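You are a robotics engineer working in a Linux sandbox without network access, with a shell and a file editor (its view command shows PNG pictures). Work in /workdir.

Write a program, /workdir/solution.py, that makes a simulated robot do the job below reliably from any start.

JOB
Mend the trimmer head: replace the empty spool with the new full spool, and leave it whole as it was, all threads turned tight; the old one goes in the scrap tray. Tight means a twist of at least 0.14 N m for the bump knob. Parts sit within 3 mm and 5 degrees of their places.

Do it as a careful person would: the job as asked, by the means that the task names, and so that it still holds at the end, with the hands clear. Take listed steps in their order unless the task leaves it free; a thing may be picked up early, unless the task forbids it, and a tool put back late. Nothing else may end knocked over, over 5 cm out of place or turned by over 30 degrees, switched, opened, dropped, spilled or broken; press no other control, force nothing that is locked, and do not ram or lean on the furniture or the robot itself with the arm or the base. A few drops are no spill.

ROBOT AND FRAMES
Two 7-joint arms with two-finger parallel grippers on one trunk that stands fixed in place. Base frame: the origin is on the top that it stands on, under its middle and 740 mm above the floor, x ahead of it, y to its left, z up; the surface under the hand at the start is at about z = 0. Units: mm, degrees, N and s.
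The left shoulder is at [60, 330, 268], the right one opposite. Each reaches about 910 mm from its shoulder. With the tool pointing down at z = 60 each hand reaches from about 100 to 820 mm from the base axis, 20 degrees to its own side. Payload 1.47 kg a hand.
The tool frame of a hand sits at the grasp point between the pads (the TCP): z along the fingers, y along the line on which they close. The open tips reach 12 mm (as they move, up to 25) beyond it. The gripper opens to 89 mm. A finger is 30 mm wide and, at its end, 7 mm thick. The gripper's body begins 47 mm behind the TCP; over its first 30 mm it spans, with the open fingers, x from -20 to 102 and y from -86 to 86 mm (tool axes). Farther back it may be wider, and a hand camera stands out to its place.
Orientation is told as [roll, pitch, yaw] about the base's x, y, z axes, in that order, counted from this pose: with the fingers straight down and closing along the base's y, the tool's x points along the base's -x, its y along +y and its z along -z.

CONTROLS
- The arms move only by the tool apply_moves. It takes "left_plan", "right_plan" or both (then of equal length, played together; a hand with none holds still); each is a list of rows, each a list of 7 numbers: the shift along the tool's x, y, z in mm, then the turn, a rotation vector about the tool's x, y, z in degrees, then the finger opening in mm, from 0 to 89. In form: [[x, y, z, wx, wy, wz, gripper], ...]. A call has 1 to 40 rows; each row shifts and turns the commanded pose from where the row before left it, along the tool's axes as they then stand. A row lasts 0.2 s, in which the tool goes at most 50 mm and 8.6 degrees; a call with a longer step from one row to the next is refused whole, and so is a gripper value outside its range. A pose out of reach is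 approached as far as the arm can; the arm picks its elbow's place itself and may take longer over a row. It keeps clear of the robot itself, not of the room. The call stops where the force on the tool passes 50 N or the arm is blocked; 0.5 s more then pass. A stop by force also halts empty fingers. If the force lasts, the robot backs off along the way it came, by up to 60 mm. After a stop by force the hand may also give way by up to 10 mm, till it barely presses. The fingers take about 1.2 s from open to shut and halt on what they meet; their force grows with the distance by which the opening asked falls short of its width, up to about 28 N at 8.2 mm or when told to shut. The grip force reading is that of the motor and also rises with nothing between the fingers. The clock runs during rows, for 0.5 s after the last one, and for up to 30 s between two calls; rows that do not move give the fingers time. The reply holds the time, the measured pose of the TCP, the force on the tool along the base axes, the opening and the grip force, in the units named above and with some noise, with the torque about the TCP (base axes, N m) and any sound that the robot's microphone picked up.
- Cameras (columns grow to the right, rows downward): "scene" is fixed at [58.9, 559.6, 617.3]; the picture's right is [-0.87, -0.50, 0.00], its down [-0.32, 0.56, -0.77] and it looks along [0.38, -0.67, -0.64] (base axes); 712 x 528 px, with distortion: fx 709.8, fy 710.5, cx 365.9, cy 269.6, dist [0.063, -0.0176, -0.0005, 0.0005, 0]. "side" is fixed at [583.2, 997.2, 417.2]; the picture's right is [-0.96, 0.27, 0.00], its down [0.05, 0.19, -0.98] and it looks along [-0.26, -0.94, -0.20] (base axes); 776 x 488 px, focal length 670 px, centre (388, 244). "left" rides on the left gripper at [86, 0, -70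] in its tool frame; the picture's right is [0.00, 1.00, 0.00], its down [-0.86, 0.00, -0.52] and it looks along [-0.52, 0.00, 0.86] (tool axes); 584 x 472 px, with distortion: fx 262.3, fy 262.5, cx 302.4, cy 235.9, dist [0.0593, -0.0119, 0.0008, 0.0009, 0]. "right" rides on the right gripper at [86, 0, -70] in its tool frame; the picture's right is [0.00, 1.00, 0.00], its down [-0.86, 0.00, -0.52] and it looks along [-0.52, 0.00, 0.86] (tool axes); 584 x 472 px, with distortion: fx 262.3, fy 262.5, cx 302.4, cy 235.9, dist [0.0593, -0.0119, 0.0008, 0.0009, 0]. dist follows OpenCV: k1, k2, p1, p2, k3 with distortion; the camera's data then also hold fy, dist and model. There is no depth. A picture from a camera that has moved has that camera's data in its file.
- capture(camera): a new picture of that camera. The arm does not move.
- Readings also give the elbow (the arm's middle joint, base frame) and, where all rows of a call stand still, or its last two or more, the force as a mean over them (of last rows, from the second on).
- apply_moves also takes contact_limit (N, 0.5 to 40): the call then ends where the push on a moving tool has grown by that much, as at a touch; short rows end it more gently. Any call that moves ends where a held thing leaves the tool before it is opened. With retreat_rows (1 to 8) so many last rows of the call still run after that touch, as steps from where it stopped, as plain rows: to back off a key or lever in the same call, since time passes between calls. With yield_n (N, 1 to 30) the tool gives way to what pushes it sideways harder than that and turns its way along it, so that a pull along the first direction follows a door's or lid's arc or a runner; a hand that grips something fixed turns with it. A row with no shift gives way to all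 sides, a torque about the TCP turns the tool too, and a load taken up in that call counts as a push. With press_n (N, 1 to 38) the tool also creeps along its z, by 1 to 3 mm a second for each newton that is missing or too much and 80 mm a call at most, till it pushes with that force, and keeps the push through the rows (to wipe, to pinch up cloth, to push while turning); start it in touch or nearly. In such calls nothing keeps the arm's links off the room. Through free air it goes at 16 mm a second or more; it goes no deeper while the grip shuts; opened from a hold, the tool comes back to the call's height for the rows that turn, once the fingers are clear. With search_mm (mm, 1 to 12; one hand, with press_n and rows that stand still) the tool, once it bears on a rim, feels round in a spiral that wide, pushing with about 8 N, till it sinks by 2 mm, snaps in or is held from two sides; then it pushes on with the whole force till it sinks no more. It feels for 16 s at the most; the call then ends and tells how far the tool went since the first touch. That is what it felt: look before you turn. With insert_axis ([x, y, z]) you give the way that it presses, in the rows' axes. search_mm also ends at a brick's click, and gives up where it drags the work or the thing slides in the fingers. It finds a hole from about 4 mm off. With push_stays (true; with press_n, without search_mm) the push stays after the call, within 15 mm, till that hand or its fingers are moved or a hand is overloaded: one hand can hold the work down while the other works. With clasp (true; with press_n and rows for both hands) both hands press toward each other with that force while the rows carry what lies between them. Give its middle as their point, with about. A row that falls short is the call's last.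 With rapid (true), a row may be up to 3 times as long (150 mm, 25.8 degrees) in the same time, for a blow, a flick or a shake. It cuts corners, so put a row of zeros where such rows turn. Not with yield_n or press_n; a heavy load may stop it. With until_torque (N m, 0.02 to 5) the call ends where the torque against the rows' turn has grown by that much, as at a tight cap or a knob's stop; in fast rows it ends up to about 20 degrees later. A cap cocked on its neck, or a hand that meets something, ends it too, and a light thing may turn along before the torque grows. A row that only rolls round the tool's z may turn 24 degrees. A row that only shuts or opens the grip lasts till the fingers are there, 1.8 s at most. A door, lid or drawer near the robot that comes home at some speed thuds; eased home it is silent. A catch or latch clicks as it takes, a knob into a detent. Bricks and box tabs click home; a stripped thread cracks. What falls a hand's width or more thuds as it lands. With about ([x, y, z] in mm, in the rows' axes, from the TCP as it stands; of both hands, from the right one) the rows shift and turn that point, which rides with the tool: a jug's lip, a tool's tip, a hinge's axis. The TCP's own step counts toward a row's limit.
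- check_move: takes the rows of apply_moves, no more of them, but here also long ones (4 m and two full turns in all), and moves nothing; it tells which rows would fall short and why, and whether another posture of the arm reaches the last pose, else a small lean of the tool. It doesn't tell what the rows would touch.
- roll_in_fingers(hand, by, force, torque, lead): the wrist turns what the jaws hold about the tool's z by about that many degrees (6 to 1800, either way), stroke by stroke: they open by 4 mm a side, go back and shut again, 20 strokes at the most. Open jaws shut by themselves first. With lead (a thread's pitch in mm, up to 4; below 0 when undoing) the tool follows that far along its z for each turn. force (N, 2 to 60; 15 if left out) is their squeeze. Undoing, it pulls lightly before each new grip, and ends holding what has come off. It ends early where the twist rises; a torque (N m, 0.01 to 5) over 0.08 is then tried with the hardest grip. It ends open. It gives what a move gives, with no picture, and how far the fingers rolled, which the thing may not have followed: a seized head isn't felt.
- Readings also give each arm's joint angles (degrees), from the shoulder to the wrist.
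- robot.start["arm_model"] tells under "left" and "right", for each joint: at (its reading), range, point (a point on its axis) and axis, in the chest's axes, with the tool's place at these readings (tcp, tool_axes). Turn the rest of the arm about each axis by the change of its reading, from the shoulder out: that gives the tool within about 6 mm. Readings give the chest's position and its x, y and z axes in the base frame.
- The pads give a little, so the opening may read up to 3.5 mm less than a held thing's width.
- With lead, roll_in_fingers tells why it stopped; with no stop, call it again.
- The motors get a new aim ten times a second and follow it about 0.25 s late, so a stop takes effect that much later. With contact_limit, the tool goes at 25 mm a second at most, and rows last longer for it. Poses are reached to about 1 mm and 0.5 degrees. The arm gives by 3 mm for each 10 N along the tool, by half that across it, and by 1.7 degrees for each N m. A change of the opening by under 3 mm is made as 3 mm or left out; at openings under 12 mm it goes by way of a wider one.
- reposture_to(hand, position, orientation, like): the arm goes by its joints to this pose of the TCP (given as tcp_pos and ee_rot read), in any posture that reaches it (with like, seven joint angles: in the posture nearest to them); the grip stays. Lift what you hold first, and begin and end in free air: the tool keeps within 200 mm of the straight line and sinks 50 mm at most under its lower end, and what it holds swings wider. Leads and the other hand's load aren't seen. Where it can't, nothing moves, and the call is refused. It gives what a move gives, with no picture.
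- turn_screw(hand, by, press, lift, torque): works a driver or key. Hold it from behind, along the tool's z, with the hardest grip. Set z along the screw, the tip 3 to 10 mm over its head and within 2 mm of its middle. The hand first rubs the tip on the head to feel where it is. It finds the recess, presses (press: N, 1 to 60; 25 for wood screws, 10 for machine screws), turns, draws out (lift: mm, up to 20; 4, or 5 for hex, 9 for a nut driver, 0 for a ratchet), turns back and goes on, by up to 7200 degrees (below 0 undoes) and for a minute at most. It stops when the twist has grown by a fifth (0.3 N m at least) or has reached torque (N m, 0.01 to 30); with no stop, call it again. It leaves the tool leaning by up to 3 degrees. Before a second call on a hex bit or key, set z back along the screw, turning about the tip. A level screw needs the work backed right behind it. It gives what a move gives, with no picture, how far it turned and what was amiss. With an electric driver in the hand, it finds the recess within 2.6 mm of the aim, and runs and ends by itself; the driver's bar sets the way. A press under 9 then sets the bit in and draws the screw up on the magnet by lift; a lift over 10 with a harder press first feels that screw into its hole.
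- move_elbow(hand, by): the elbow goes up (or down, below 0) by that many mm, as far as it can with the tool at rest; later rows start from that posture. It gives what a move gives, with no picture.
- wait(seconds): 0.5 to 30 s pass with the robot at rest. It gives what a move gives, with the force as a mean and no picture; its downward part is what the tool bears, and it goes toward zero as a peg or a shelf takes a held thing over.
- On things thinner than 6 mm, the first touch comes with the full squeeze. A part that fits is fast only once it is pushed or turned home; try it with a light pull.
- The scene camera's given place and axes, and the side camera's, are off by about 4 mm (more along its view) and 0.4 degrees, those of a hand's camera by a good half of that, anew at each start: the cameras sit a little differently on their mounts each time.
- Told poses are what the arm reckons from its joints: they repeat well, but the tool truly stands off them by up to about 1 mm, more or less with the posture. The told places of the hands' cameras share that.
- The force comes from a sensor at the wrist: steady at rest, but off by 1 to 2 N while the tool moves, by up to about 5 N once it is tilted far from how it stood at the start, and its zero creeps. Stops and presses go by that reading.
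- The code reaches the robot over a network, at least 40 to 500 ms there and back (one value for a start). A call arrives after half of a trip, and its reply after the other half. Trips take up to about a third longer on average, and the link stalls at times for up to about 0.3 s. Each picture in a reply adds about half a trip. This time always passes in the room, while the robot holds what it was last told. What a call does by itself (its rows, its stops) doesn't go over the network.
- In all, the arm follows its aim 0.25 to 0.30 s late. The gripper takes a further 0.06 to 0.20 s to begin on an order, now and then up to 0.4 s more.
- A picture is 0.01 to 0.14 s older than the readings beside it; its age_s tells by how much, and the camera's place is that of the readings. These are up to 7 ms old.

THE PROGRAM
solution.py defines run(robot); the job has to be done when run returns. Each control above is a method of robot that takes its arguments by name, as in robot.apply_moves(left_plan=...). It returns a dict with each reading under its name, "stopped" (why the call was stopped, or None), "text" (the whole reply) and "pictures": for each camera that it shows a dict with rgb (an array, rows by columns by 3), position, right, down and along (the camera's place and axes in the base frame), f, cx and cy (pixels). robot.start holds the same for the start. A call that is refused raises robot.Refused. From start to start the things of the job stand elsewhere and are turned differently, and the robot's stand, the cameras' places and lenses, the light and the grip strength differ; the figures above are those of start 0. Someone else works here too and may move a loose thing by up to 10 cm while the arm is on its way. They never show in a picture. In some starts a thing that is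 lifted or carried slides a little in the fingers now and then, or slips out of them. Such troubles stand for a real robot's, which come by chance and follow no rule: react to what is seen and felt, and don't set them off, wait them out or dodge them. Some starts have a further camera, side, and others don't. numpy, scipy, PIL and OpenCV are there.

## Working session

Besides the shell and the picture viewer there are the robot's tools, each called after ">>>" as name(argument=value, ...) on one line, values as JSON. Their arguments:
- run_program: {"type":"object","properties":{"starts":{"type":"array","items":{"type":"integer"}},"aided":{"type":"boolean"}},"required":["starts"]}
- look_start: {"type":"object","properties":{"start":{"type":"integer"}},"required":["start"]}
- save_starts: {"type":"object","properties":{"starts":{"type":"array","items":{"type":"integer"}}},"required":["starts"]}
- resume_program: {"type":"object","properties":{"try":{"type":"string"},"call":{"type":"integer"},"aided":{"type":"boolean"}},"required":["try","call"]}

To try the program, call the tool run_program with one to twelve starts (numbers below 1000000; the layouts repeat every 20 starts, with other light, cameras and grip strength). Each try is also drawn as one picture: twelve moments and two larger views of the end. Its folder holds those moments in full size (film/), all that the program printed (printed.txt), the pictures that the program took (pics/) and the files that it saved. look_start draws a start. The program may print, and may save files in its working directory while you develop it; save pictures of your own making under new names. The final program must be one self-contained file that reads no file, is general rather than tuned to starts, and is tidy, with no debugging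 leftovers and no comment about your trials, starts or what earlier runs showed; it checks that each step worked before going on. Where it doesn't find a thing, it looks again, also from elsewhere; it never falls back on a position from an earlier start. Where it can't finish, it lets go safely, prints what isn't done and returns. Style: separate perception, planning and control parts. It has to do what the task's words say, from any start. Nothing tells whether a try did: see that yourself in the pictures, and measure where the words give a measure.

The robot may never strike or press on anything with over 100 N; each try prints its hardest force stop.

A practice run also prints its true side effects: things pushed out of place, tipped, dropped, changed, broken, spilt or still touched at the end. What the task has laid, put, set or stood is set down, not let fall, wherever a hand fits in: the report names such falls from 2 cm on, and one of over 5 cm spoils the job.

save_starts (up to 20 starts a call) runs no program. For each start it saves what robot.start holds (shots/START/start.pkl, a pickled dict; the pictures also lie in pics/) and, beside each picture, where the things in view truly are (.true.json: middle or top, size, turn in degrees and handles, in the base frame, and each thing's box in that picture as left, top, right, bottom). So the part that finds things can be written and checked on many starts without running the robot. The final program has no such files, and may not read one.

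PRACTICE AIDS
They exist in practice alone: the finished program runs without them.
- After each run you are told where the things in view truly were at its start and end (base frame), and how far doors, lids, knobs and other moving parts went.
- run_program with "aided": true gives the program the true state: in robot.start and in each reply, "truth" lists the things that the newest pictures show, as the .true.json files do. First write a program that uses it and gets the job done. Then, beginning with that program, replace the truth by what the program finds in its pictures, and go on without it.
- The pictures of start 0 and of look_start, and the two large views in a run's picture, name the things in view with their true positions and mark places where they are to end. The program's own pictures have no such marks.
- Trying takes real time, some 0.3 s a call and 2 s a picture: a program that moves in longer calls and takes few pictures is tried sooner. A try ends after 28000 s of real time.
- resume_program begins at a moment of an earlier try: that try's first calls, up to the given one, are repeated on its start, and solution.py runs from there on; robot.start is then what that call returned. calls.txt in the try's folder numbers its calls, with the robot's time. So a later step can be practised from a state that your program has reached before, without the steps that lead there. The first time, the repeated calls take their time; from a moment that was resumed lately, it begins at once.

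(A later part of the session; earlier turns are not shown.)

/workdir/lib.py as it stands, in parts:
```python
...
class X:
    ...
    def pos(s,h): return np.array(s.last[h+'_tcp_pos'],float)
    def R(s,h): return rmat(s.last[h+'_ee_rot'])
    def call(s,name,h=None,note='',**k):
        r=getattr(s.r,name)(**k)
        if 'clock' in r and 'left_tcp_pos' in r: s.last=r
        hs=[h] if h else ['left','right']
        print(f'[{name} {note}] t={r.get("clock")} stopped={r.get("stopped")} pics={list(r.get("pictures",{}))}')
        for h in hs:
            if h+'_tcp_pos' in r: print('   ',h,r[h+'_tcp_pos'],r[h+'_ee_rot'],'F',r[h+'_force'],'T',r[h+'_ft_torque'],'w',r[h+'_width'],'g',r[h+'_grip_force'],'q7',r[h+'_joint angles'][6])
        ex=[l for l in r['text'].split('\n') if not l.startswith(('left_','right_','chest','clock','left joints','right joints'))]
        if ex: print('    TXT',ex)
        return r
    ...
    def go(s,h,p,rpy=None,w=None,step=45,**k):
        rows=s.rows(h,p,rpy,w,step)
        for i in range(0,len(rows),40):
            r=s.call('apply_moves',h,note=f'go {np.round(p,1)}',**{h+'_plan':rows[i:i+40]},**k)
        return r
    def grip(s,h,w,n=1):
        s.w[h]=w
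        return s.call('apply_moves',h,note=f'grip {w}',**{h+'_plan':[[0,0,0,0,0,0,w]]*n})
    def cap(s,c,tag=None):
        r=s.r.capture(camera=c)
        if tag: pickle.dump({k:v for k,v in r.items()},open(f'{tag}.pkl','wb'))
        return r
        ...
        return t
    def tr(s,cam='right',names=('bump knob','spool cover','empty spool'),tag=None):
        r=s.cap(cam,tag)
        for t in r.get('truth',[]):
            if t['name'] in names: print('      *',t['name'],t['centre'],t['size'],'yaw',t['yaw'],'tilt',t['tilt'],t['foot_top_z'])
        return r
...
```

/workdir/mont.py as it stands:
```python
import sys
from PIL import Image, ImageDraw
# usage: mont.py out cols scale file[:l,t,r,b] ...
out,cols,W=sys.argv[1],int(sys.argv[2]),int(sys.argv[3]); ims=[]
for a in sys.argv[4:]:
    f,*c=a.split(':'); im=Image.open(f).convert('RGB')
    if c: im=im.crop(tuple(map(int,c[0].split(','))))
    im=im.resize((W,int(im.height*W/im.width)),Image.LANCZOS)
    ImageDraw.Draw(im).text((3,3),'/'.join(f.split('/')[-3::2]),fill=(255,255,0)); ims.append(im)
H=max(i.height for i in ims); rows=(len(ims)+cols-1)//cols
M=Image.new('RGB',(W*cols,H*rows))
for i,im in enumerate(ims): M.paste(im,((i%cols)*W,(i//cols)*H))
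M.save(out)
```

```bash
cd /workdir; R=$(ls -d runs/* | tail -1); echo $R; cut -c1-130 $R/printed.txt ; ls $R/pics; tail -5 $R/calls.txt 
```

```text
runs/005_start0
[apply_moves go [ 308.  -100.   127.5]] t=102.5 stopped=None pics=[]
    right [307.7, -99.9, 128.5] [-0.2, 0.2, 30.4] F [0.4, -0.2, 0.2] T [0.02, 0.05, -0.01] w 66.0 g 0.1 q7 159.3
[apply_moves grip 0] t=104.4 stopped=None pics=[]
    right [308.4, -99.7, 128.7] [0.0, -0.2, 30.4] F [0.1, -0.2, 0.5] T [0.02, 0.02, -0.01] w 50.0 g 27.7 q7 159.0
[apply_moves turn -270] t=107.4 stopped=None pics=[]
    right [307.8, -100.9, 129.1] [-0.2, -0.1, -59.7] F [-1.5, -4.1, 3.3] T [0.09, 0.01, -0.03] w 50.0 g 27.4 q7 -83.7
      * bump knob [308.0, -100.0, 114.0] [50.0, 50.0, 23.0] yaw 0.0 tilt 0 [103.0, 126.0]
[apply_moves ] t=109.2 stopped=None pics=[]
    right [307.8, -100.9, 129.1] [-0.2, -0.2, -59.8] F [1.7, -2.1, -5.2] T [0.01, -0.03, 0.02] w 50.0 g 27.5 q7 -83.6
[apply_moves ] t=110.3 stopped=None pics=[]
    right [307.8, -100.9, 129.1] [-0.2, -0.2, -59.8] F [-1.2, -4.7, 2.0] T [-0.03, 0.07, 0.03] w 50.0 g 26.9 q7 -83.6
[apply_moves grip 66] t=111.9 stopped=None pics=[]
    right [307.8, -100.9, 129.0] [-0.2, -0.2, -59.6] F [0.3, -0.1, 0.0] T [0.01, 0.05, -0.01] w 66.0 g 0.1 q7 -83.8
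[apply_moves turn 270] t=115.0 stopped=None pics=[]
    right [308.3, -99.7, 129.0] [-0.1, 0.1, 30.1] F [0.3, -0.2, 0.4] T [0.03, 0.04, -0.01] w 66.0 g 0.1 q7 161.2
[apply_moves go [ 308.  -100.   129.1]] t=115.8 stopped=None pics=[]
    right [308.3, -99.8, 129.0] [0.0, 0.1, 30.4] F [0.1, -0.1, 0.7] T [0.02, 0.03, -0.01] w 66.0 g 0.1 q7 160.9
[apply_moves grip 0] t=117.8 stopped=None pics=[]
    right [307.7, -100.3, 129.3] [0.1, -0.1, 30.3] F [0.0, -0.2, 0.6] T [0.02, 0.03, -0.01] w 50.0 g 27.2 q7 160.8
[apply_moves turn -270] t=120.9 stopped=None pics=[]
    right [307.9, -100.0, 130.2] [0.1, 0.4, -59.8] F [-1.9, -1.2, 0.9] T [-0.03, 0.06, -0.01] w 50.0 g 27.1 q7 -83.9
      * bump knob [308.0, -100.0, 115.0] [50.0, 50.0, 23.0] yaw -90.0 tilt 0 [104.0, 127.0]
[apply_moves ] t=122.7 stopped=None pics=[]
    right [307.9, -100.3, 133.0] [0.4, 0.4, -59.9] F [0.2, 0.0, -0.3] T [-0.01, 0.03, -0.01] w 50.0 g 26.9 q7 -83.8
      * spool cover [308.0, -100.0, 81.0] [104.0, 101.0, 26.0] yaw -90.0 tilt 0 [68.0, 94.0]
      * bump knob [308.0, -100.0, 118.0] [50.0, 50.0, 23.0] yaw -90.0 tilt 0 [106.0, 130.0]
      * empty spool [308.0, -100.0, 70.0] [78.0, 78.0, 51.0] yaw -90.0 tilt 0 [44.0, 95.0]
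[apply_moves go [ 308. -100.  160.]] t=124.0 stopped=None pics=[]
    right [307.6, -100.3, 160.7] [0.4, 0.4, -59.9] F [0.2, 0.3, -0.2] T [-0.05, 0.04, -0.01] w 50.0 g 27.4 q7 -84.1
      * spool cover [308.0, -100.0, 81.0] [104.0, 101.0, 26.0] yaw -90.0 tilt 0 [68.0, 94.0]
      * bump knob [308.0, -100.0, 146.0] [50.0, 50.0, 23.0] yaw -90.0 tilt 0 [134.0, 157.0]
      * empty spool [308.0, -100.0, 70.0] [78.0, 78.0, 51.0] yaw -90.0 tilt 0 [44.0, 95.0]
      * spool cover [308.0, -100.0, 81.0] [104.0, 101.0, 26.0] yaw -90.0 tilt 0 [68.0, 94.0]
      * bump knob [308.0, -100.0, 146.0] [50.0, 50.0, 23.0] yaw -90.0 tilt 0 [134.0, 157.0]
      * empty spool [308.0, -100.0, 70.0] [78.0, 78.0, 51.0] yaw -90.0 tilt 0 [44.0, 95.0]
      * spool cover [308.0, -100.0, 81.0] [104.0, 101.0, 26.0] yaw -90.0 tilt 0 [68.0, 94.0]
      * bump knob [308.0, -100.0, 146.0] [50.0, 50.0, 23.0] yaw -90.0 tilt 0 [134.0, 157.0]
      * empty spool [308.0, -100.0, 70.0] [78.0, 78.0, 51.0] yaw -90.0 tilt 0 [44.0, 95.0]
091_right.json
091_right.png
101_right.json
101_right.png
103_side.json
103_side.png
106_side.json
106_side.png
107_scene.json
107_scene.png
108_right.json
108_right.png
82 122.8 s capture
83 124.0 s apply_moves
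84 124.1 s capture
85 124.3 s capture
86 124.4 s capture
```

```bash
cd /workdir; cat > solution.py <<'E'
import sys; sys.path.insert(0,'/workdir')
import numpy as np
from lib import X
def run(robot):
    x=X(robot)
    H=np.array([308,-100,0.])
    x.go('right',H+[0,0,190],[0,0,180])
    x.go('right',H+[0,0,190],[0,0,90])
    x.go('right',[190,-130,190],[0,0,90])
    x.tr('side');x.tr()
    x.go('right',[190,-130,40],[0,0,90])
    x.go('right',[190,-130,10],[0,0,90],step=3,contact_limit=4)
    x.tr()
    x.grip('right',70)
    x.go('right',[190,-130,80],[0,0,90]); x.tr()
    x.go('right',[190,-130,190],[0,0,90]); x.tr()
    x.go('right',H+[0,0,190],[0,0,90]); x.tr(); x.tr('side'); x.tr('scene')
    x.go('right',H+[0,0,140],[0,0,90]); x.tr()
    x.go('right',H+[0,0,101],[0,0,90],step=15); x.tr('side')
    x.grip('right',0); x.tr('side')
    for i in range(12):
        r=x.call('apply_moves','right',right_plan=[[0,0,-1.5,0,0,0,0]]*1+[[0,0,0,0,0,0,0]]*2)
        x.tr(names=['spool cover']) if i%3==2 else None
    x.go('right',H+[0,0,170],step=10); x.tr('side'); x.tr()
E
```

```text
(no output)
```

>>> resume_program(try="005_start0", call=86, aided=true)

```text
start 0: the program ran to its end; ended at 165 s after 42 calls; force stops 0; side effects: th cover is still touched; picture: runs/006_start0/film.png
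truly, at the start (base frame, mm): full spool middle [361.0, 102.0, 26.0], turned -158.0 degrees; spool cover middle [308.0, -100.0, 81.0], turned -90.0 degrees; bump knob middle [308.0, -100.0, 108.0], turned -90.0 degrees; scrap top [368.0, -300.0, 4.0], turned -90.0 degrees; scrap tray middle [368.0, -300.0, 16.0], turned -90.0 degrees; trimmer head leaflet middle [604.0, -84.0, 133.0], turned -88.0 degrees; air filter pod middle [404.0, 285.0, 28.0], turned -90.0 degrees
truly, at the end (base frame, mm): full spool middle [361.0, 102.0, 26.0], turned -158.0 degrees; spool cover middle [308.0, -100.0, 150.0], turned -90.0 degrees; bump knob middle [191.0, -130.0, 12.0], turned 60.0 degrees; empty spool middle [309.0, -100.0, 70.0], turned -90.0 degrees; scrap tray middle [368.0, -300.0, 16.0], turned -90.0 degrees; trimmer head leaflet middle [604.0, -84.0, 133.0], turned -88.0 degrees; carburetor middle [322.0, 279.0, 32.0], turned -90.0 degrees; plug cap middle [320.0, 327.0, 30.0], turned -90.0 degrees; air filter pod middle [404.0, 285.0, 28.0], turned -90.0 degrees; small spark plug middle [320.0, 371.0, 39.0], turned -90.0 degrees; cap nut middle [272.0, 271.0, 20.0], turned -90.0 degrees; cap nut middle [272.0, 307.0, 20.0], turned -90.0 degrees; cap nut middle [272.0, 343.0, 20.0], turned -90.0 degrees; reed block middle [404.0, 367.0, 28.0], turned -90.0 degrees; cap nut middle [272.0, 379.0, 20.0], turned -90.0 degrees
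6.0] [104.0, 101.0, 26.0] yaw -90.0 tilt 0 [72.0, 99.0]
[apply_moves ] t=152.3 stopped=None pics=[]
    right [308.1, -100.2, 106.4] [-0.1, -0.5, 89.7] F [0.2, -0.3, -0.1] T [0.03, 0.04, 0.0] w 52.8 g 26.9 q7 123.1
[apply_moves ] t=153.6 stopped=None pics=[]
    right [307.7, -100.0, 108.5] [-0.1, -0.5, 89.7] F [0.0, -0.2, 0.1] T [0.02, 0.01, -0.01] w 52.8 g 28.3 q7 123.0
[apply_moves ] t=154.8 stopped=None pics=[]
    right [308.5, -99.7, 110.5] [-0.1, -0.5, 89.7] F [0.2, 0.0, -0.2] T [0.0, 0.04, -0.01] w 52.8 g 27.8 q7 122.9
      * spool cover [309.0, -99.0, 90.0] [104.0, 101.0, 26.0] yaw -90.0 tilt 0 [77.0, 103.0]
[apply_moves ] t=156.2 stopped=None pics=[]
    right [308.2, -99.9, 110.9] [-0.1, -0.5, 89.7] F [0.0, 0.1, -0.2] T [-0.03, 0.01, -0.01] w 52.8 g 28.1 q7 122.9
[apply_moves ] t=157.4 stopped=None pics=[]
    right [308.2, -99.7, 113.0] [-0.1, -0.5, 89.7] F [0.2, 0.0, -0.7] T [-0.01, 0.03, 0.0] w 52.8 g 27.7 q7 122.8
[apply_moves ] t=158.6 stopped=None pics=[]
    right [308.4, -99.8, 114.7] [-0.1, -0.5, 89.7] F [0.1, 0.0, -0.5] T [-0.01, 0.03, -0.01] w 52.8 g 27.0 q7 122.7
      * spool cover [309.0, -99.0, 95.0] [104.0, 101.0, 26.0] yaw -90.0 tilt 0 [82.0, 108.0]
[apply_moves ] t=160.0 stopped=None pics=[]
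    right [308.2, -100.0, 115.7] [-0.1, -0.5, 89.7] F [0.1, 0.0, -0.5] T [-0.01, 0.02, -0.01] w 52.8 g 27.3 q7 122.7
[apply_moves ] t=161.2 stopped=None pics=[]
    right [308.3, -99.9, 117.3] [-0.1, -0.5, 89.7] F [0.1, 0.0, -0.5] T [0.0, 0.02, -0.01] w 52.8 g 27.9 q7 122.6
[apply_moves ] t=162.5 stopped=None pics=[]
    right [308.0, -99.9, 118.8] [-0.1, -0.5, 89.7] F [0.4, 0.1, -0.5] T [-0.02, 0.07, 0.0] w 52.8 g 27.3 q7 122.6
      * spool cover [309.0, -100.0, 99.0] [104.0, 101.0, 26.0] yaw -90.0 tilt 0 [86.0, 112.0]
[apply_moves go [ 308. -100.  170.]] t=164.4 stopped=None pics=[]
    right [308.0, -99.9, 170.1] [-0.1, -0.5, 89.7] F [-0.2, 0.1, -0.4] T [-0.02, -0.03, -0.01] w 52.8 g 27.6 q7 122.0
      * spool cover [308.0, -100.0, 150.0] [104.0, 101.0, 26.0] yaw -90.0 tilt 0 [137.0, 163.0]
      * bump knob [191.0, -130.0, 12.0] [50.0, 50.0, 23.0] yaw 60.0 tilt 0 [0.0, 23.0]
      * empty spool [309.0, -100.0, 70.0] [78.0, 78.0, 51.0] yaw -90.0 tilt 0 [44.0, 95.0]
      * spool cover [308.0, -100.0, 150.0] [104.0, 101.0, 26.0] yaw -90.0 tilt 0 [137.0, 163.0]
      * bump knob [191.0, -130.0, 12.0] [50.0, 50.0, 23.0] yaw 60.0 tilt 0 [0.0, 23.0]
      * empty spool [309.0, -100.0, 70.0] [78.0, 78.0, 51.0] yaw -90.0 tilt 0 [44.0, 95.0]
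```

```bash
cd /workdir; R=$(ls -d runs/* | tail -1); echo $R; cut -c1-130 $R/printed.txt | grep -v "empty spool" ; ls $R/pics/*.png; tail -5 $R/calls.txt 
```

```text
runs/006_start0
[apply_moves go [ 308. -100.  190.]] t=128.3 stopped=None pics=[]
    right [308.1, -100.0, 189.1] [0.2, 0.1, -179.9] F [0.3, -0.3, -0.2] T [0.03, 0.05, -0.01] w 50.0 g 26.8 q7 26.5
[apply_moves go [ 308. -100.  190.]] t=131.3 stopped=None pics=[]
    right [308.2, -100.0, 190.6] [0.3, 0.2, 90.1] F [-0.1, -0.2, 0.1] T [0.02, -0.01, -0.02] w 50.0 g 26.9 q7 105.4
[apply_moves go [ 190 -130  190]] t=132.6 stopped=None pics=[]
    right [189.2, -129.2, 189.3] [0.0, -0.1, 90.1] F [0.9, -0.5, 0.1] T [0.07, 0.15, -0.01] w 50.0 g 26.6 q7 110.1
      * spool cover [308.0, -100.0, 81.0] [104.0, 101.0, 26.0] yaw -90.0 tilt 0 [68.0, 94.0]
      * bump knob [190.0, -129.0, 175.0] [50.0, 50.0, 23.0] yaw 60.0 tilt 0 [163.0, 186.0]
      * spool cover [308.0, -100.0, 81.0] [104.0, 101.0, 26.0] yaw -90.0 tilt 0 [68.0, 94.0]
      * bump knob [190.0, -129.0, 175.0] [50.0, 50.0, 23.0] yaw 60.0 tilt 0 [163.0, 186.0]
[apply_moves go [ 190 -130   40]] t=134.8 stopped=None pics=[]
    right [190.9, -129.8, 39.6] [-0.1, 0.0, 89.6] F [0.3, -0.1, -0.3] T [0.02, 0.04, -0.01] w 50.0 g 26.8 q7 126.6
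[apply_moves go [ 190 -130   10]] t=136.6 stopped=stopped in row 6 (right hand): the force on the tool changed by as much as was a
    right [190.6, -130.3, 27.5] [-0.1, 0.0, 89.6] F [0.3, 0.0, -0.1] T [-0.01, 0.04, -0.01] w 50.0 g 26.6 q7 126.6
    TXT ["stopped in row 6 (right hand): the force on the tool changed by as much as was asked; the commanded pose now lies on the
      * spool cover [308.0, -100.0, 81.0] [104.0, 101.0, 26.0] yaw -90.0 tilt 0 [68.0, 94.0]
      * bump knob [191.0, -130.0, 13.0] [50.0, 50.0, 23.0] yaw 60.0 tilt 0 [1.0, 24.0]
[apply_moves grip 70] t=138.3 stopped=None pics=[]
    right [190.0, -130.9, 27.4] [-0.4, -0.1, 89.8] F [-3.4, -1.2, 0.4] T [0.04, -0.14, -0.07] w 69.6 g 0.0 q7 126.7
[apply_moves go [ 190 -130   80]] t=139.3 stopped=None pics=[]
    right [190.3, -129.1, 80.6] [0.0, -0.1, 90.1] F [0.0, 0.1, 0.4] T [-0.02, 0.01, 0.0] w 70.0 g 0.0 q7 125.9
      * spool cover [308.0, -100.0, 81.0] [104.0, 101.0, 26.0] yaw -90.0 tilt 0 [68.0, 94.0]
      * bump knob [191.0, -130.0, 12.0] [50.0, 50.0, 23.0] yaw 60.0 tilt 0 [0.0, 23.0]
[apply_moves go [ 190 -130  190]] t=140.7 stopped=None pics=[]
    right [191.2, -129.4, 190.2] [0.0, -0.2, 90.2] F [0.2, 0.0, 0.2] T [0.0, 0.03, -0.02] w 70.0 g 0.1 q7 126.0
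      * spool cover [308.0, -100.0, 81.0] [104.0, 101.0, 26.0] yaw -90.0 tilt 0 [68.0, 94.0]
      * bump knob [191.0, -130.0, 12.0] [50.0, 50.0, 23.0] yaw 60.0 tilt 0 [0.0, 23.0]
[apply_moves go [ 308. -100.  190.]] t=142.2 stopped=None pics=[]
    right [308.2, -100.6, 188.3] [0.4, 0.4, 89.7] F [0.1, 0.2, 0.2] T [-0.03, 0.01, -0.01] w 70.0 g 0.0 q7 121.7
      * spool cover [308.0, -100.0, 81.0] [104.0, 101.0, 26.0] yaw -90.0 tilt 0 [68.0, 94.0]
      * bump knob [191.0, -130.0, 12.0] [50.0, 50.0, 23.0] yaw 60.0 tilt 0 [0.0, 23.0]
      * spool cover [308.0, -100.0, 81.0] [104.0, 101.0, 26.0] yaw -90.0 tilt 0 [68.0, 94.0]
      * bump knob [191.0, -130.0, 12.0] [50.0, 50.0, 23.0] yaw 60.0 tilt 0 [0.0, 23.0]
      * spool cover [308.0, -100.0, 81.0] [104.0, 101.0, 26.0] yaw -90.0 tilt 0 [68.0, 94.0]
      * bump knob [191.0, -130.0, 12.0] [50.0, 50.0, 23.0] yaw 60.0 tilt 0 [0.0, 23.0]
[apply_moves go [ 308. -100.  140.]] t=143.7 stopped=None pics=[]
    right [308.0, -100.0, 140.5] [0.0, 0.2, 90.2] F [0.2, 0.0, 0.3] T [-0.01, 0.03, -0.01] w 70.0 g 0.1 q7 122.1
      * spool cover [308.0, -100.0, 81.0] [104.0, 101.0, 26.0] yaw -90.0 tilt 0 [68.0, 94.0]
      * bump knob [191.0, -130.0, 12.0] [50.0, 50.0, 23.0] yaw 60.0 tilt 0 [0.0, 23.0]
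[apply_moves go [ 308. -100.  101.]] t=145.0 stopped=None pics=[]
    right [307.5, -100.1, 101.1] [-0.1, -0.4, 89.8] F [0.5, 0.1, 0.4] T [-0.03, 0.08, 0.0] w 70.0 g 0.0 q7 123.4
      * spool cover [308.0, -100.0, 81.0] [104.0, 101.0, 26.0] yaw -90.0 tilt 0 [68.0, 94.0]
      * bump knob [191.0, -130.0, 12.0] [50.0, 50.0, 23.0] yaw 60.0 tilt 0 [0.0, 23.0]
[apply_moves grip 0] t=147.1 stopped=None pics=[]
    right [307.4, -100.5, 101.2] [-0.1, -0.4, 89.7] F [-2.5, -1.7, 1.7] T [0.07, 0.03, -0.01] w 52.8 g 27.7 q7 123.3
      * spool cover [308.0, -100.0, 81.0] [104.0, 101.0, 26.0] yaw -90.0 tilt 0 [68.0, 94.0]
      * bump knob [191.0, -130.0, 12.0] [50.0, 50.0, 23.0] yaw 60.0 tilt 0 [0.0, 23.0]
[apply_moves ] t=148.5 stopped=None pics=[]
    right [307.4, -100.5, 101.2] [-0.1, -0.4, 89.7] F [-1.9, -0.9, -1.4] T [0.02, 0.03, -0.01] w 52.8 g 27.5 q7 123.3
[apply_moves ] t=149.7 stopped=None pics=[]
    right [307.8, -100.0, 103.7] [-0.1, -0.4, 89.7] F [-0.5, -0.6, -0.4] T [-0.02, 0.08, -0.01] w 52.8 g 27.3 q7 123.2
    TXT ['heard: pop']
[apply_moves ] t=151.0 stopped=None pics=[]
    right [308.0, -100.0, 105.8] [-0.1, -0.5, 89.7] F [0.6, 0.0, -0.1] T [-0.02, 0.09, -0.01] w 52.8 g 27.5 q7 123.1
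      * spool cover [308.0, -100.0, 86.0] [104.0, 101.0, 26.0] yaw -90.0 tilt 0 [72.0, 99.0]
[apply_moves ] t=152.3 stopped=None pics=[]
    right [308.1, -100.2, 106.4] [-0.1, -0.5, 89.7] F [0.2, -0.3, -0.1] T [0.03, 0.04, 0.0] w 52.8 g 26.9 q7 123.1
[apply_moves ] t=153.6 stopped=None pics=[]
    right [307.7, -100.0, 108.5] [-0.1, -0.5, 89.7] F [0.0, -0.2, 0.1] T [0.02, 0.01, -0.01] w 52.8 g 28.3 q7 123.0
[apply_moves ] t=154.8 stopped=None pics=[]
    right [308.5, -99.7, 110.5] [-0.1, -0.5, 89.7] F [0.2, 0.0, -0.2] T [0.0, 0.04, -0.01] w 52.8 g 27.8 q7 122.9
      * spool cover [309.0, -99.0, 90.0] [104.0, 101.0, 26.0] yaw -90.0 tilt 0 [77.0, 103.0]
[apply_moves ] t=156.2 stopped=None pics=[]
    right [308.2, -99.9, 110.9] [-0.1, -0.5, 89.7] F [0.0, 0.1, -0.2] T [-0.03, 0.01, -0.01] w 52.8 g 28.1 q7 122.9
[apply_moves ] t=157.4 stopped=None pics=[]
    right [308.2, -99.7, 113.0] [-0.1, -0.5, 89.7] F [0.2, 0.0, -0.7] T [-0.01, 0.03, 0.0] w 52.8 g 27.7 q7 122.8
[apply_moves ] t=158.6 stopped=None pics=[]
    right [308.4, -99.8, 114.7] [-0.1, -0.5, 89.7] F [0.1, 0.0, -0.5] T [-0.01, 0.03, -0.01] w 52.8 g 27.0 q7 122.7
      * spool cover [309.0, -99.0, 95.0] [104.0, 101.0, 26.0] yaw -90.0 tilt 0 [82.0, 108.0]
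[apply_moves ] t=160.0 stopped=None pics=[]
    right [308.2, -100.0, 115.7] [-0.1, -0.5, 89.7] F [0.1, 0.0, -0.5] T [-0.01, 0.02, -0.01] w 52.8 g 27.3 q7 122.7
[apply_moves ] t=161.2 stopped=None pics=[]
    right [308.3, -99.9, 117.3] [-0.1, -0.5, 89.7] F [0.1, 0.0, -0.5] T [0.0, 0.02, -0.01] w 52.8 g 27.9 q7 122.6
[apply_moves ] t=162.5 stopped=None pics=[]
    right [308.0, -99.9, 118.8] [-0.1, -0.5, 89.7] F [0.4, 0.1, -0.5] T [-0.02, 0.07, 0.0] w 52.8 g 27.3 q7 122.6
      * spool cover [309.0, -100.0, 99.0] [104.0, 101.0, 26.0] yaw -90.0 tilt 0 [86.0, 112.0]
[apply_moves go [ 308. -100.  170.]] t=164.4 stopped=None pics=[]
    right [308.0, -99.9, 170.1] [-0.1, -0.5, 89.7] F [-0.2, 0.1, -0.4] T [-0.02, -0.03, -0.01] w 52.8 g 27.6 q7 122.0
      * spool cover [308.0, -100.0, 150.0] [104.0, 101.0, 26.0] yaw -90.0 tilt 0 [137.0, 163.0]
      * bump knob [191.0, -130.0, 12.0] [50.0, 50.0, 23.0] yaw 60.0 tilt 0 [0.0, 23.0]
      * spool cover [308.0, -100.0, 150.0] [104.0, 101.0, 26.0] yaw -90.0 tilt 0 [137.0, 163.0]
      * bump knob [191.0, -130.0, 12.0] [50.0, 50.0, 23.0] yaw 60.0 tilt 0 [0.0, 23.0]
runs/006_start0/pics/110_right.png
runs/006_start0/pics/115_side.png
runs/006_start0/pics/116_right.png
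runs/006_start0/pics/119_right.png
runs/006_start0/pics/123_right.png
runs/006_start0/pics/125_right.png
runs/006_start0/pics/127_right.png
runs/006_start0/pics/128_side.png
runs/006_start0/pics/129_scene.png
runs/006_start0/pics/131_right.png
runs/006_start0/pics/133_side.png
runs/006_start0/pics/135_side.png
runs/006_start0/pics/140_right.png
runs/006_start0/pics/144_right.png
runs/006_start0/pics/148_right.png
runs/006_start0/pics/153_right.png
runs/006_start0/pics/155_side.png
runs/006_start0/pics/156_right.png
124 162.5 s apply_moves
125 162.6 s capture
126 164.4 s apply_moves
127 164.5 s capture
128 164.7 s capture
```

```bash
cd /workdir; P=runs/006_start0/pics; python3 mont.py v/a.png 4 470 $P/116_right.png $P/123_right.png $P/125_right.png  $P/127_right.png $P/131_right.png $P/156_right.png $P/128_side.png:310,260,440,365 $P/155_side.png:300,230,450,351 $P/129_scene.png:370,180,540,317 $P/135_side.png:300,230,450,351 $P/115_side.png:360,190,520,319  $P/131_right.png:220,120,390,257
```

```text
(no output)
```

View /workdir/v/a.png

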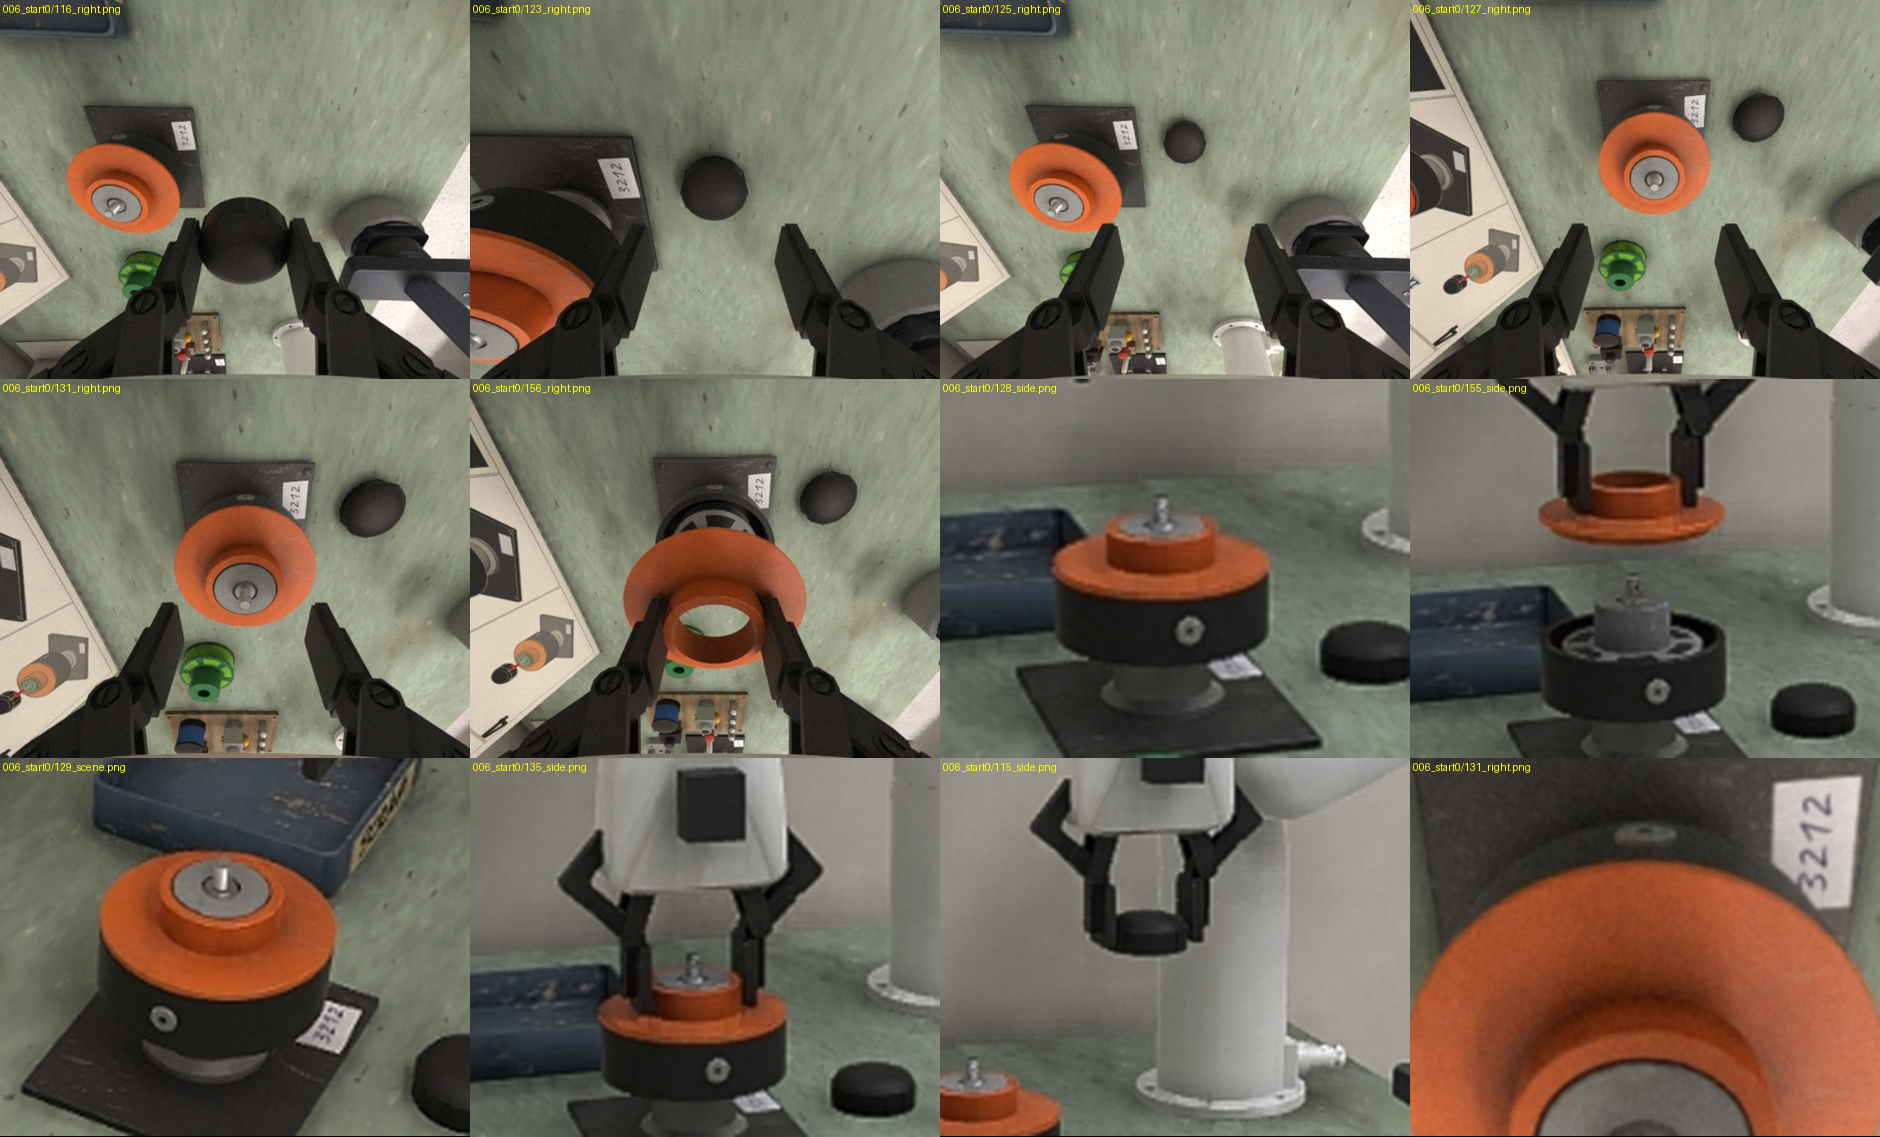

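```bash
cd /workdir; python3 - <<'E'
s=open('lib.py').read()
a=s.index("        print(f'[{name}"); b=s.index("        return r\n    def rows")
s=s[:a]+'''        st=(r.get('stopped') or '')[:90]
        for h in hs:
            if h+'_tcp_pos' in r: print(f'{note or name} t={r["clock"]}',r[h+'_tcp_pos'],r[h+'_ee_rot'],'F',r[h+'_force'],'T',r[h+'_ft_torque'],'w',r[h+'_width'],'g',r[h+'_grip_force'],st)
        ex=[l[:200] for l in r['text'].split('\\n') if not l.startswith(('left_','right_','chest','clock','left joints','right joints','stopped in'))]
        if ex: print('    TXT',ex)
'''+s[b:]
s=s.replace("def tr(s,cam='right',names=('bump knob','spool cover','empty spool'),tag=None):\n        r=s.cap(cam,tag)","def tr(s,cam='right',names=(),tag=None):\n        s.n+=1; r=s.cap(cam,tag or f'c{s.n:02d}_{cam}')")
open('lib.py','w').write(s)
E
cat > solution.py <<'E'
import sys; sys.path.insert(0,'/workdir')
import numpy as np
from lib import X
def run(robot):
    x=X(robot)
    H=np.array([308,-100,0.]); Y=[0,0,90]; C=np.array([220,50,0.])
    x.go('right',C+[0,0,170],Y)
    x.go('right',C+[0,0,45],Y)
    x.go('right',C+[0,0,20],Y,step=2,contact_limit=4)
    x.grip('right',75); x.tr('side',['spool cover'])
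    x.go('right',C+[0,0,100],Y); x.tr()
    x.go('right',C+[0,0,170],Y); x.tr()
    x.go('right',H+[0,0,170],Y); x.tr(); x.tr('scene')
    x.go('right',H+[0,0,101],Y,step=20); 
    x.grip('right',0); x.tr('side',['empty spool']); x.tr()
    x.go('right',H+[0,0,130],Y,step=5)
    x.go('right',H+[0,0,190],Y,step=10); x.tr('side',['empty spool']); x.tr(); x.tr('scene')
    T=np.array([368,-300,0.])
    x.go('right',T+[0,0,190],Y); x.tr()
    x.go('right',T+[0,0,75],Y)
    x.go('right',T+[0,0,45],Y,step=2,contact_limit=4); x.tr('right',['empty spool'])
    x.grip('right',70)
    x.go('right',T+[0,0,190],Y); x.tr('right',['empty spool'])
    x.go('right',H+[0,0,190],Y); x.tr()
    x.go('right',H+[0,0,135],Y); x.tr(); x.tr('side')
    x.go('right',H+[0,0,190],Y)
    S=np.array([361,102,0.])
    x.go('right',S+[0,0,190],Y); x.tr()
    x.go('right',S+[0,0,110],Y); x.tr()
    x.go('right',S+[0,0,57],Y,step=20)
    x.grip('right',0); x.tr('right',['full spool'])
    x.go('right',S+[0,0,190],Y); x.tr('right',['full spool'])
    x.go('right',H+[0,0,190],Y); x.tr('right',['full spool']); x.tr('side')
E
```

```text
(no output)
```

>>> resume_program(try="006_start0", call=128, aided=true)

```text
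start 0: the program ran to its end; ended at 210 s after 47 calls; force stops 0; side effects: th spool is still touched; picture: runs/007_start0/film.png
truly, at the start (base frame, mm): full spool middle [361.0, 102.0, 26.0], turned -158.0 degrees; spool cover middle [308.0, -100.0, 81.0], turned -90.0 degrees; bump knob middle [308.0, -100.0, 108.0], turned -90.0 degrees; scrap top [368.0, -300.0, 4.0], turned -90.0 degrees; scrap tray middle [368.0, -300.0, 16.0], turned -90.0 degrees; trimmer head leaflet middle [604.0, -84.0, 133.0], turned -88.0 degrees; air filter pod middle [404.0, 285.0, 28.0], turned -90.0 degrees
truly, at the end (base frame, mm): full spool middle [308.0, -100.0, 158.0], turned -159.0 degrees; spool cover middle [220.0, 52.0, 13.0], turned -90.0 degrees; bump knob middle [191.0, -130.0, 12.0], turned 60.0 degrees; empty spool middle [369.0, -300.0, 30.0], turned -91.0 degrees; scrap tray middle [368.0, -300.0, 16.0], turned -90.0 degrees; trimmer head leaflet middle [604.0, -84.0, 133.0], turned -88.0 degrees; carburetor middle [322.0, 279.0, 32.0], turned -90.0 degrees; plug cap middle [320.0, 327.0, 30.0], turned -90.0 degrees; air filter pod middle [404.0, 285.0, 28.0], turned -90.0 degrees; small spark plug middle [320.0, 371.0, 39.0], turned -90.0 degrees; cap nut middle [272.0, 271.0, 20.0], turned -90.0 degrees; cap nut middle [272.0, 307.0, 20.0], turned -90.0 degrees; cap nut middle [272.0, 343.0, 20.0], turned -90.0 degrees; reed block middle [404.0, 367.0, 28.0], turned -90.0 degrees; cap nut middle [272.0, 379.0, 20.0], turned -90.0 degrees
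] w 42.0 g 27.1 
go [ 308. -100.  190.] t=184.6 [308.2, -100.6, 189.8] [0.1, -0.3, 90.0] F [0.4, 0.0, -0.3] T [-0.01, 0.07, 0.0] w 42.0 g 26.9 
      * empty spool [309.0, -101.0, 158.0] [78.0, 78.0, 51.0] yaw -91.0 tilt 1 [132.0, 184.0]
go [ 368. -300.  190.] t=186.6 [367.8, -301.0, 189.6] [0.0, -0.2, 89.9] F [0.2, 0.0, -0.7] T [-0.02, 0.02, -0.01] w 42.0 g 26.9 
go [ 368. -300.   75.] t=188.0 [368.6, -299.3, 75.5] [0.0, 0.2, 89.9] F [0.0, -0.2, -0.3] T [0.03, 0.01, 0.0] w 42.0 g 27.6 
go [ 368. -300.   45.] t=190.5 [368.6, -299.0, 61.4] [0.0, 0.2, 89.9] F [0.5, 0.1, 0.7] T [-0.01, 0.05, -0.01] w 42.0 g 27.7 stopped in row 9 (right hand): the force on the tool changed by as much as was asked; the 
      * empty spool [369.0, -300.0, 30.0] [78.0, 78.0, 51.0] yaw -91.0 tilt 0 [4.0, 55.0]
grip 70 t=192.1 [368.7, -299.0, 61.4] [0.0, 0.2, 89.9] F [0.1, 0.3, 0.3] T [-0.04, 0.02, -0.01] w 70.0 g 0.1 
go [ 368. -300.  190.] t=193.3 [367.2, -300.7, 190.6] [-0.1, 0.0, 89.9] F [0.4, 0.3, 0.5] T [-0.05, 0.08, 0.0] w 70.0 g 0.0 
      * empty spool [369.0, -300.0, 30.0] [78.0, 78.0, 51.0] yaw -91.0 tilt 0 [4.0, 55.0]
go [ 308. -100.  190.] t=195.9 [308.5, -100.7, 189.5] [0.2, -0.1, 90.3] F [0.4, 0.0, 0.4] T [-0.01, 0.07, 0.0] w 70.0 g 0.1 
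go [ 308. -100.  135.] t=197.8 [307.8, -99.5, 135.5] [-0.1, -0.2, 89.8] F [0.4, -0.1, 0.4] T [0.0, 0.06, 0.0] w 70.0 g 0.0 
go [ 308. -100.  190.] t=199.2 [307.4, -99.9, 189.5] [-0.1, 0.3, 90.3] F [0.1, -0.4, 0.4] T [0.05, 0.03, -0.01] w 70.0 g 0.0 
go [361. 102. 190.] t=201.6 [361.2, 101.3, 190.7] [0.0, -0.1, 89.8] F [0.0, -0.2, 0.2] T [0.02, 0.01, -0.01] w 70.0 g 0.1 
go [361. 102. 110.] t=202.9 [360.6, 101.5, 109.7] [0.2, 0.1, 89.9] F [0.5, -0.1, 0.3] T [0.01, 0.08, -0.01] w 70.0 g 0.2 
go [361. 102.  57.] t=204.3 [361.8, 102.5, 57.1] [0.2, 0.1, 89.9] F [0.2, 0.0, -0.1] T [0.0, 0.04, -0.01] w 70.0 g 0.0 
grip 0 t=206.7 [362.6, 103.6, 57.4] [0.1, 0.0, 89.9] F [0.3, -0.2, 1.8] T [0.1, 0.05, -0.03] w 41.6 g 27.7 
      * full spool [363.0, 103.0, 26.0] [78.0, 78.0, 51.0] yaw -159.0 tilt 0 [0.0, 51.0]
go [361. 102. 190.] t=208.2 [360.3, 100.9, 189.2] [0.0, 0.0, 90.3] F [0.1, 0.1, -0.5] T [-0.03, 0.01, -0.01] w 41.6 g 27.7 
      * full spool [361.0, 101.0, 157.0] [78.0, 78.0, 51.0] yaw -158.0 tilt 0 [132.0, 183.0]
go [ 308. -100.  190.] t=210.0 [306.7, -99.8, 189.4] [-0.3, -0.3, 90.0] F [0.2, 0.4, -0.4] T [-0.06, 0.03, -0.01] w 41.6 g 27.2 
      * full spool [307.0, -100.0, 158.0] [78.0, 78.0, 51.0] yaw -159.0 tilt 0 [132.0, 184.0]
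```

```bash
cd /workdir; R=$(ls -d runs/* | tail -1); echo $R; cut -c1-150 $R/printed.txt | head -26 ; ls $R/pics | grep png | tr '\n' ' '; tail -1 $R/calls.txt 
```

```text
runs/007_start0
go [220.  50. 170.] t=166.9 [219.5, 49.5, 168.7] [-0.3, 0.2, 90.4] F [0.2, -0.3, -0.2] T [0.04, 0.03, -0.01] w 52.8 g 27.1 
go [220.  50.  45.] t=169.0 [219.5, 50.5, 45.6] [0.1, 0.0, 89.9] F [-0.2, 0.2, 0.1] T [-0.04, -0.02, -0.01] w 52.8 g 27.2 
go [220.  50.  20.] t=171.2 [219.1, 51.7, 33.3] [0.1, 0.0, 89.9] F [0.2, 0.0, 0.4] T [0.03, 0.0, 0.0] w 52.8 g 27.2 stopped in row 8 (right hand): the
grip 75 t=172.7 [219.1, 51.7, 33.2] [0.1, 0.0, 89.9] F [0.0, 0.1, 0.2] T [-0.03, 0.02, -0.01] w 74.8 g 0.1 
      * spool cover [220.0, 52.0, 13.0] [104.0, 101.0, 26.0] yaw -90.0 tilt 0 [0.0, 26.0]
go [220.  50. 100.] t=173.8 [220.1, 48.5, 100.1] [0.0, -0.1, 89.9] F [0.1, -0.1, 0.0] T [-0.01, 0.04, -0.01] w 74.8 g 0.1 
go [220.  50. 170.] t=175.0 [219.3, 50.9, 169.8] [0.0, -0.2, 89.9] F [-0.1, -0.2, -0.2] T [0.02, 0.0, -0.01] w 74.8 g 0.0 
go [ 308. -100.  170.] t=176.7 [309.3, -100.4, 170.5] [0.3, 0.3, 89.9] F [0.1, -0.1, 0.0] T [0.01, 0.03, -0.01] w 74.8 g 0.0 
go [ 308. -100.  101.] t=178.4 [307.5, -99.6, 100.9] [0.0, 0.2, 90.5] F [0.0, -0.3, 0.2] T [0.04, 0.02, 0.0] w 74.8 g 0.0 
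grip 0 t=180.6 [307.5, -99.4, 101.3] [-0.1, 0.2, 90.5] F [-0.1, -0.1, 0.5] T [0.01, 0.01, 0.0] w 42.0 g 27.3 
      * empty spool [308.0, -100.0, 70.0] [78.0, 78.0, 51.0] yaw -90.0 tilt 0 [44.0, 95.0]
go [ 308. -100.  130.] t=182.7 [308.1, -100.1, 130.1] [-0.2, 0.1, 90.0] F [-0.2, 0.0, -0.4] T [0.0, 0.05, 0.0] w 42.0 g 27.1 
go [ 308. -100.  190.] t=184.6 [308.2, -100.6, 189.8] [0.1, -0.3, 90.0] F [0.4, 0.0, -0.3] T [-0.01, 0.07, 0.0] w 42.0 g 26.9 
      * empty spool [309.0, -101.0, 158.0] [78.0, 78.0, 51.0] yaw -91.0 tilt 1 [132.0, 184.0]
go [ 368. -300.  190.] t=186.6 [367.8, -301.0, 189.6] [0.0, -0.2, 89.9] F [0.2, 0.0, -0.7] T [-0.02, 0.02, -0.01] w 42.0 g 26.9 
go [ 368. -300.   75.] t=188.0 [368.6, -299.3, 75.5] [0.0, 0.2, 89.9] F [0.0, -0.2, -0.3] T [0.03, 0.01, 0.0] w 42.0 g 27.6 
go [ 368. -300.   45.] t=190.5 [368.6, -299.0, 61.4] [0.0, 0.2, 89.9] F [0.5, 0.1, 0.7] T [-0.01, 0.05, -0.01] w 42.0 g 27.7 stopped in row 9 (right h
      * empty spool [369.0, -300.0, 30.0] [78.0, 78.0, 51.0] yaw -91.0 tilt 0 [4.0, 55.0]
grip 70 t=192.1 [368.7, -299.0, 61.4] [0.0, 0.2, 89.9] F [0.1, 0.3, 0.3] T [-0.04, 0.02, -0.01] w 70.0 g 0.1 
go [ 368. -300.  190.] t=193.3 [367.2, -300.7, 190.6] [-0.1, 0.0, 89.9] F [0.4, 0.3, 0.5] T [-0.05, 0.08, 0.0] w 70.0 g 0.0 
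      * empty spool [369.0, -300.0, 30.0] [78.0, 78.0, 51.0] yaw -91.0 tilt 0 [4.0, 55.0]
go [ 308. -100.  190.] t=195.9 [308.5, -100.7, 189.5] [0.2, -0.1, 90.3] F [0.4, 0.0, 0.4] T [-0.01, 0.07, 0.0] w 70.0 g 0.1 
go [ 308. -100.  135.] t=197.8 [307.8, -99.5, 135.5] [-0.1, -0.2, 89.8] F [0.4, -0.1, 0.4] T [0.0, 0.06, 0.0] w 70.0 g 0.0 
go [ 308. -100.  190.] t=199.2 [307.4, -99.9, 189.5] [-0.1, 0.3, 90.3] F [0.1, -0.4, 0.4] T [0.05, 0.03, -0.01] w 70.0 g 0.0 
go [361. 102. 190.] t=201.6 [361.2, 101.3, 190.7] [0.0, -0.1, 89.8] F [0.0, -0.2, 0.2] T [0.02, 0.01, -0.01] w 70.0 g 0.1 
go [361. 102. 110.] t=202.9 [360.6, 101.5, 109.7] [0.2, 0.1, 89.9] F [0.5, -0.1, 0.3] T [0.01, 0.08, -0.01] w 70.0 g 0.2 
159_right.png 164_side.png 167_right.png 169_right.png 171_right.png 172_scene.png 175_side.png 176_right.png 179_side.png 180_right.png 181_scene.png 183_right.png 186_right.png 189_right.png 192_right.png 194_right.png 195_side.png 198_right.png 200_right.png 204_right.png 206_right.png 208_right.png 209_side.png 175 210.2 s capture
```

```bash
cd /workdir; P=runs/007_start0/pics; python3 mont.py v/a.png 4 470 $P/167_right.png $P/171_right.png:170,60,430,270 $P/172_scene.png:370,170,540,307  $P/180_right.png $P/189_right.png $P/194_right.png:170,90,430,300 $P/195_side.png:310,260,440,365 $P/181_scene.png:370,130,540,297 $P/198_right.png $P/200_right.png:200,90,400,252 $P/208_right.png  $P/209_side.png:290,220,470,365
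```

```text
(no output)
```

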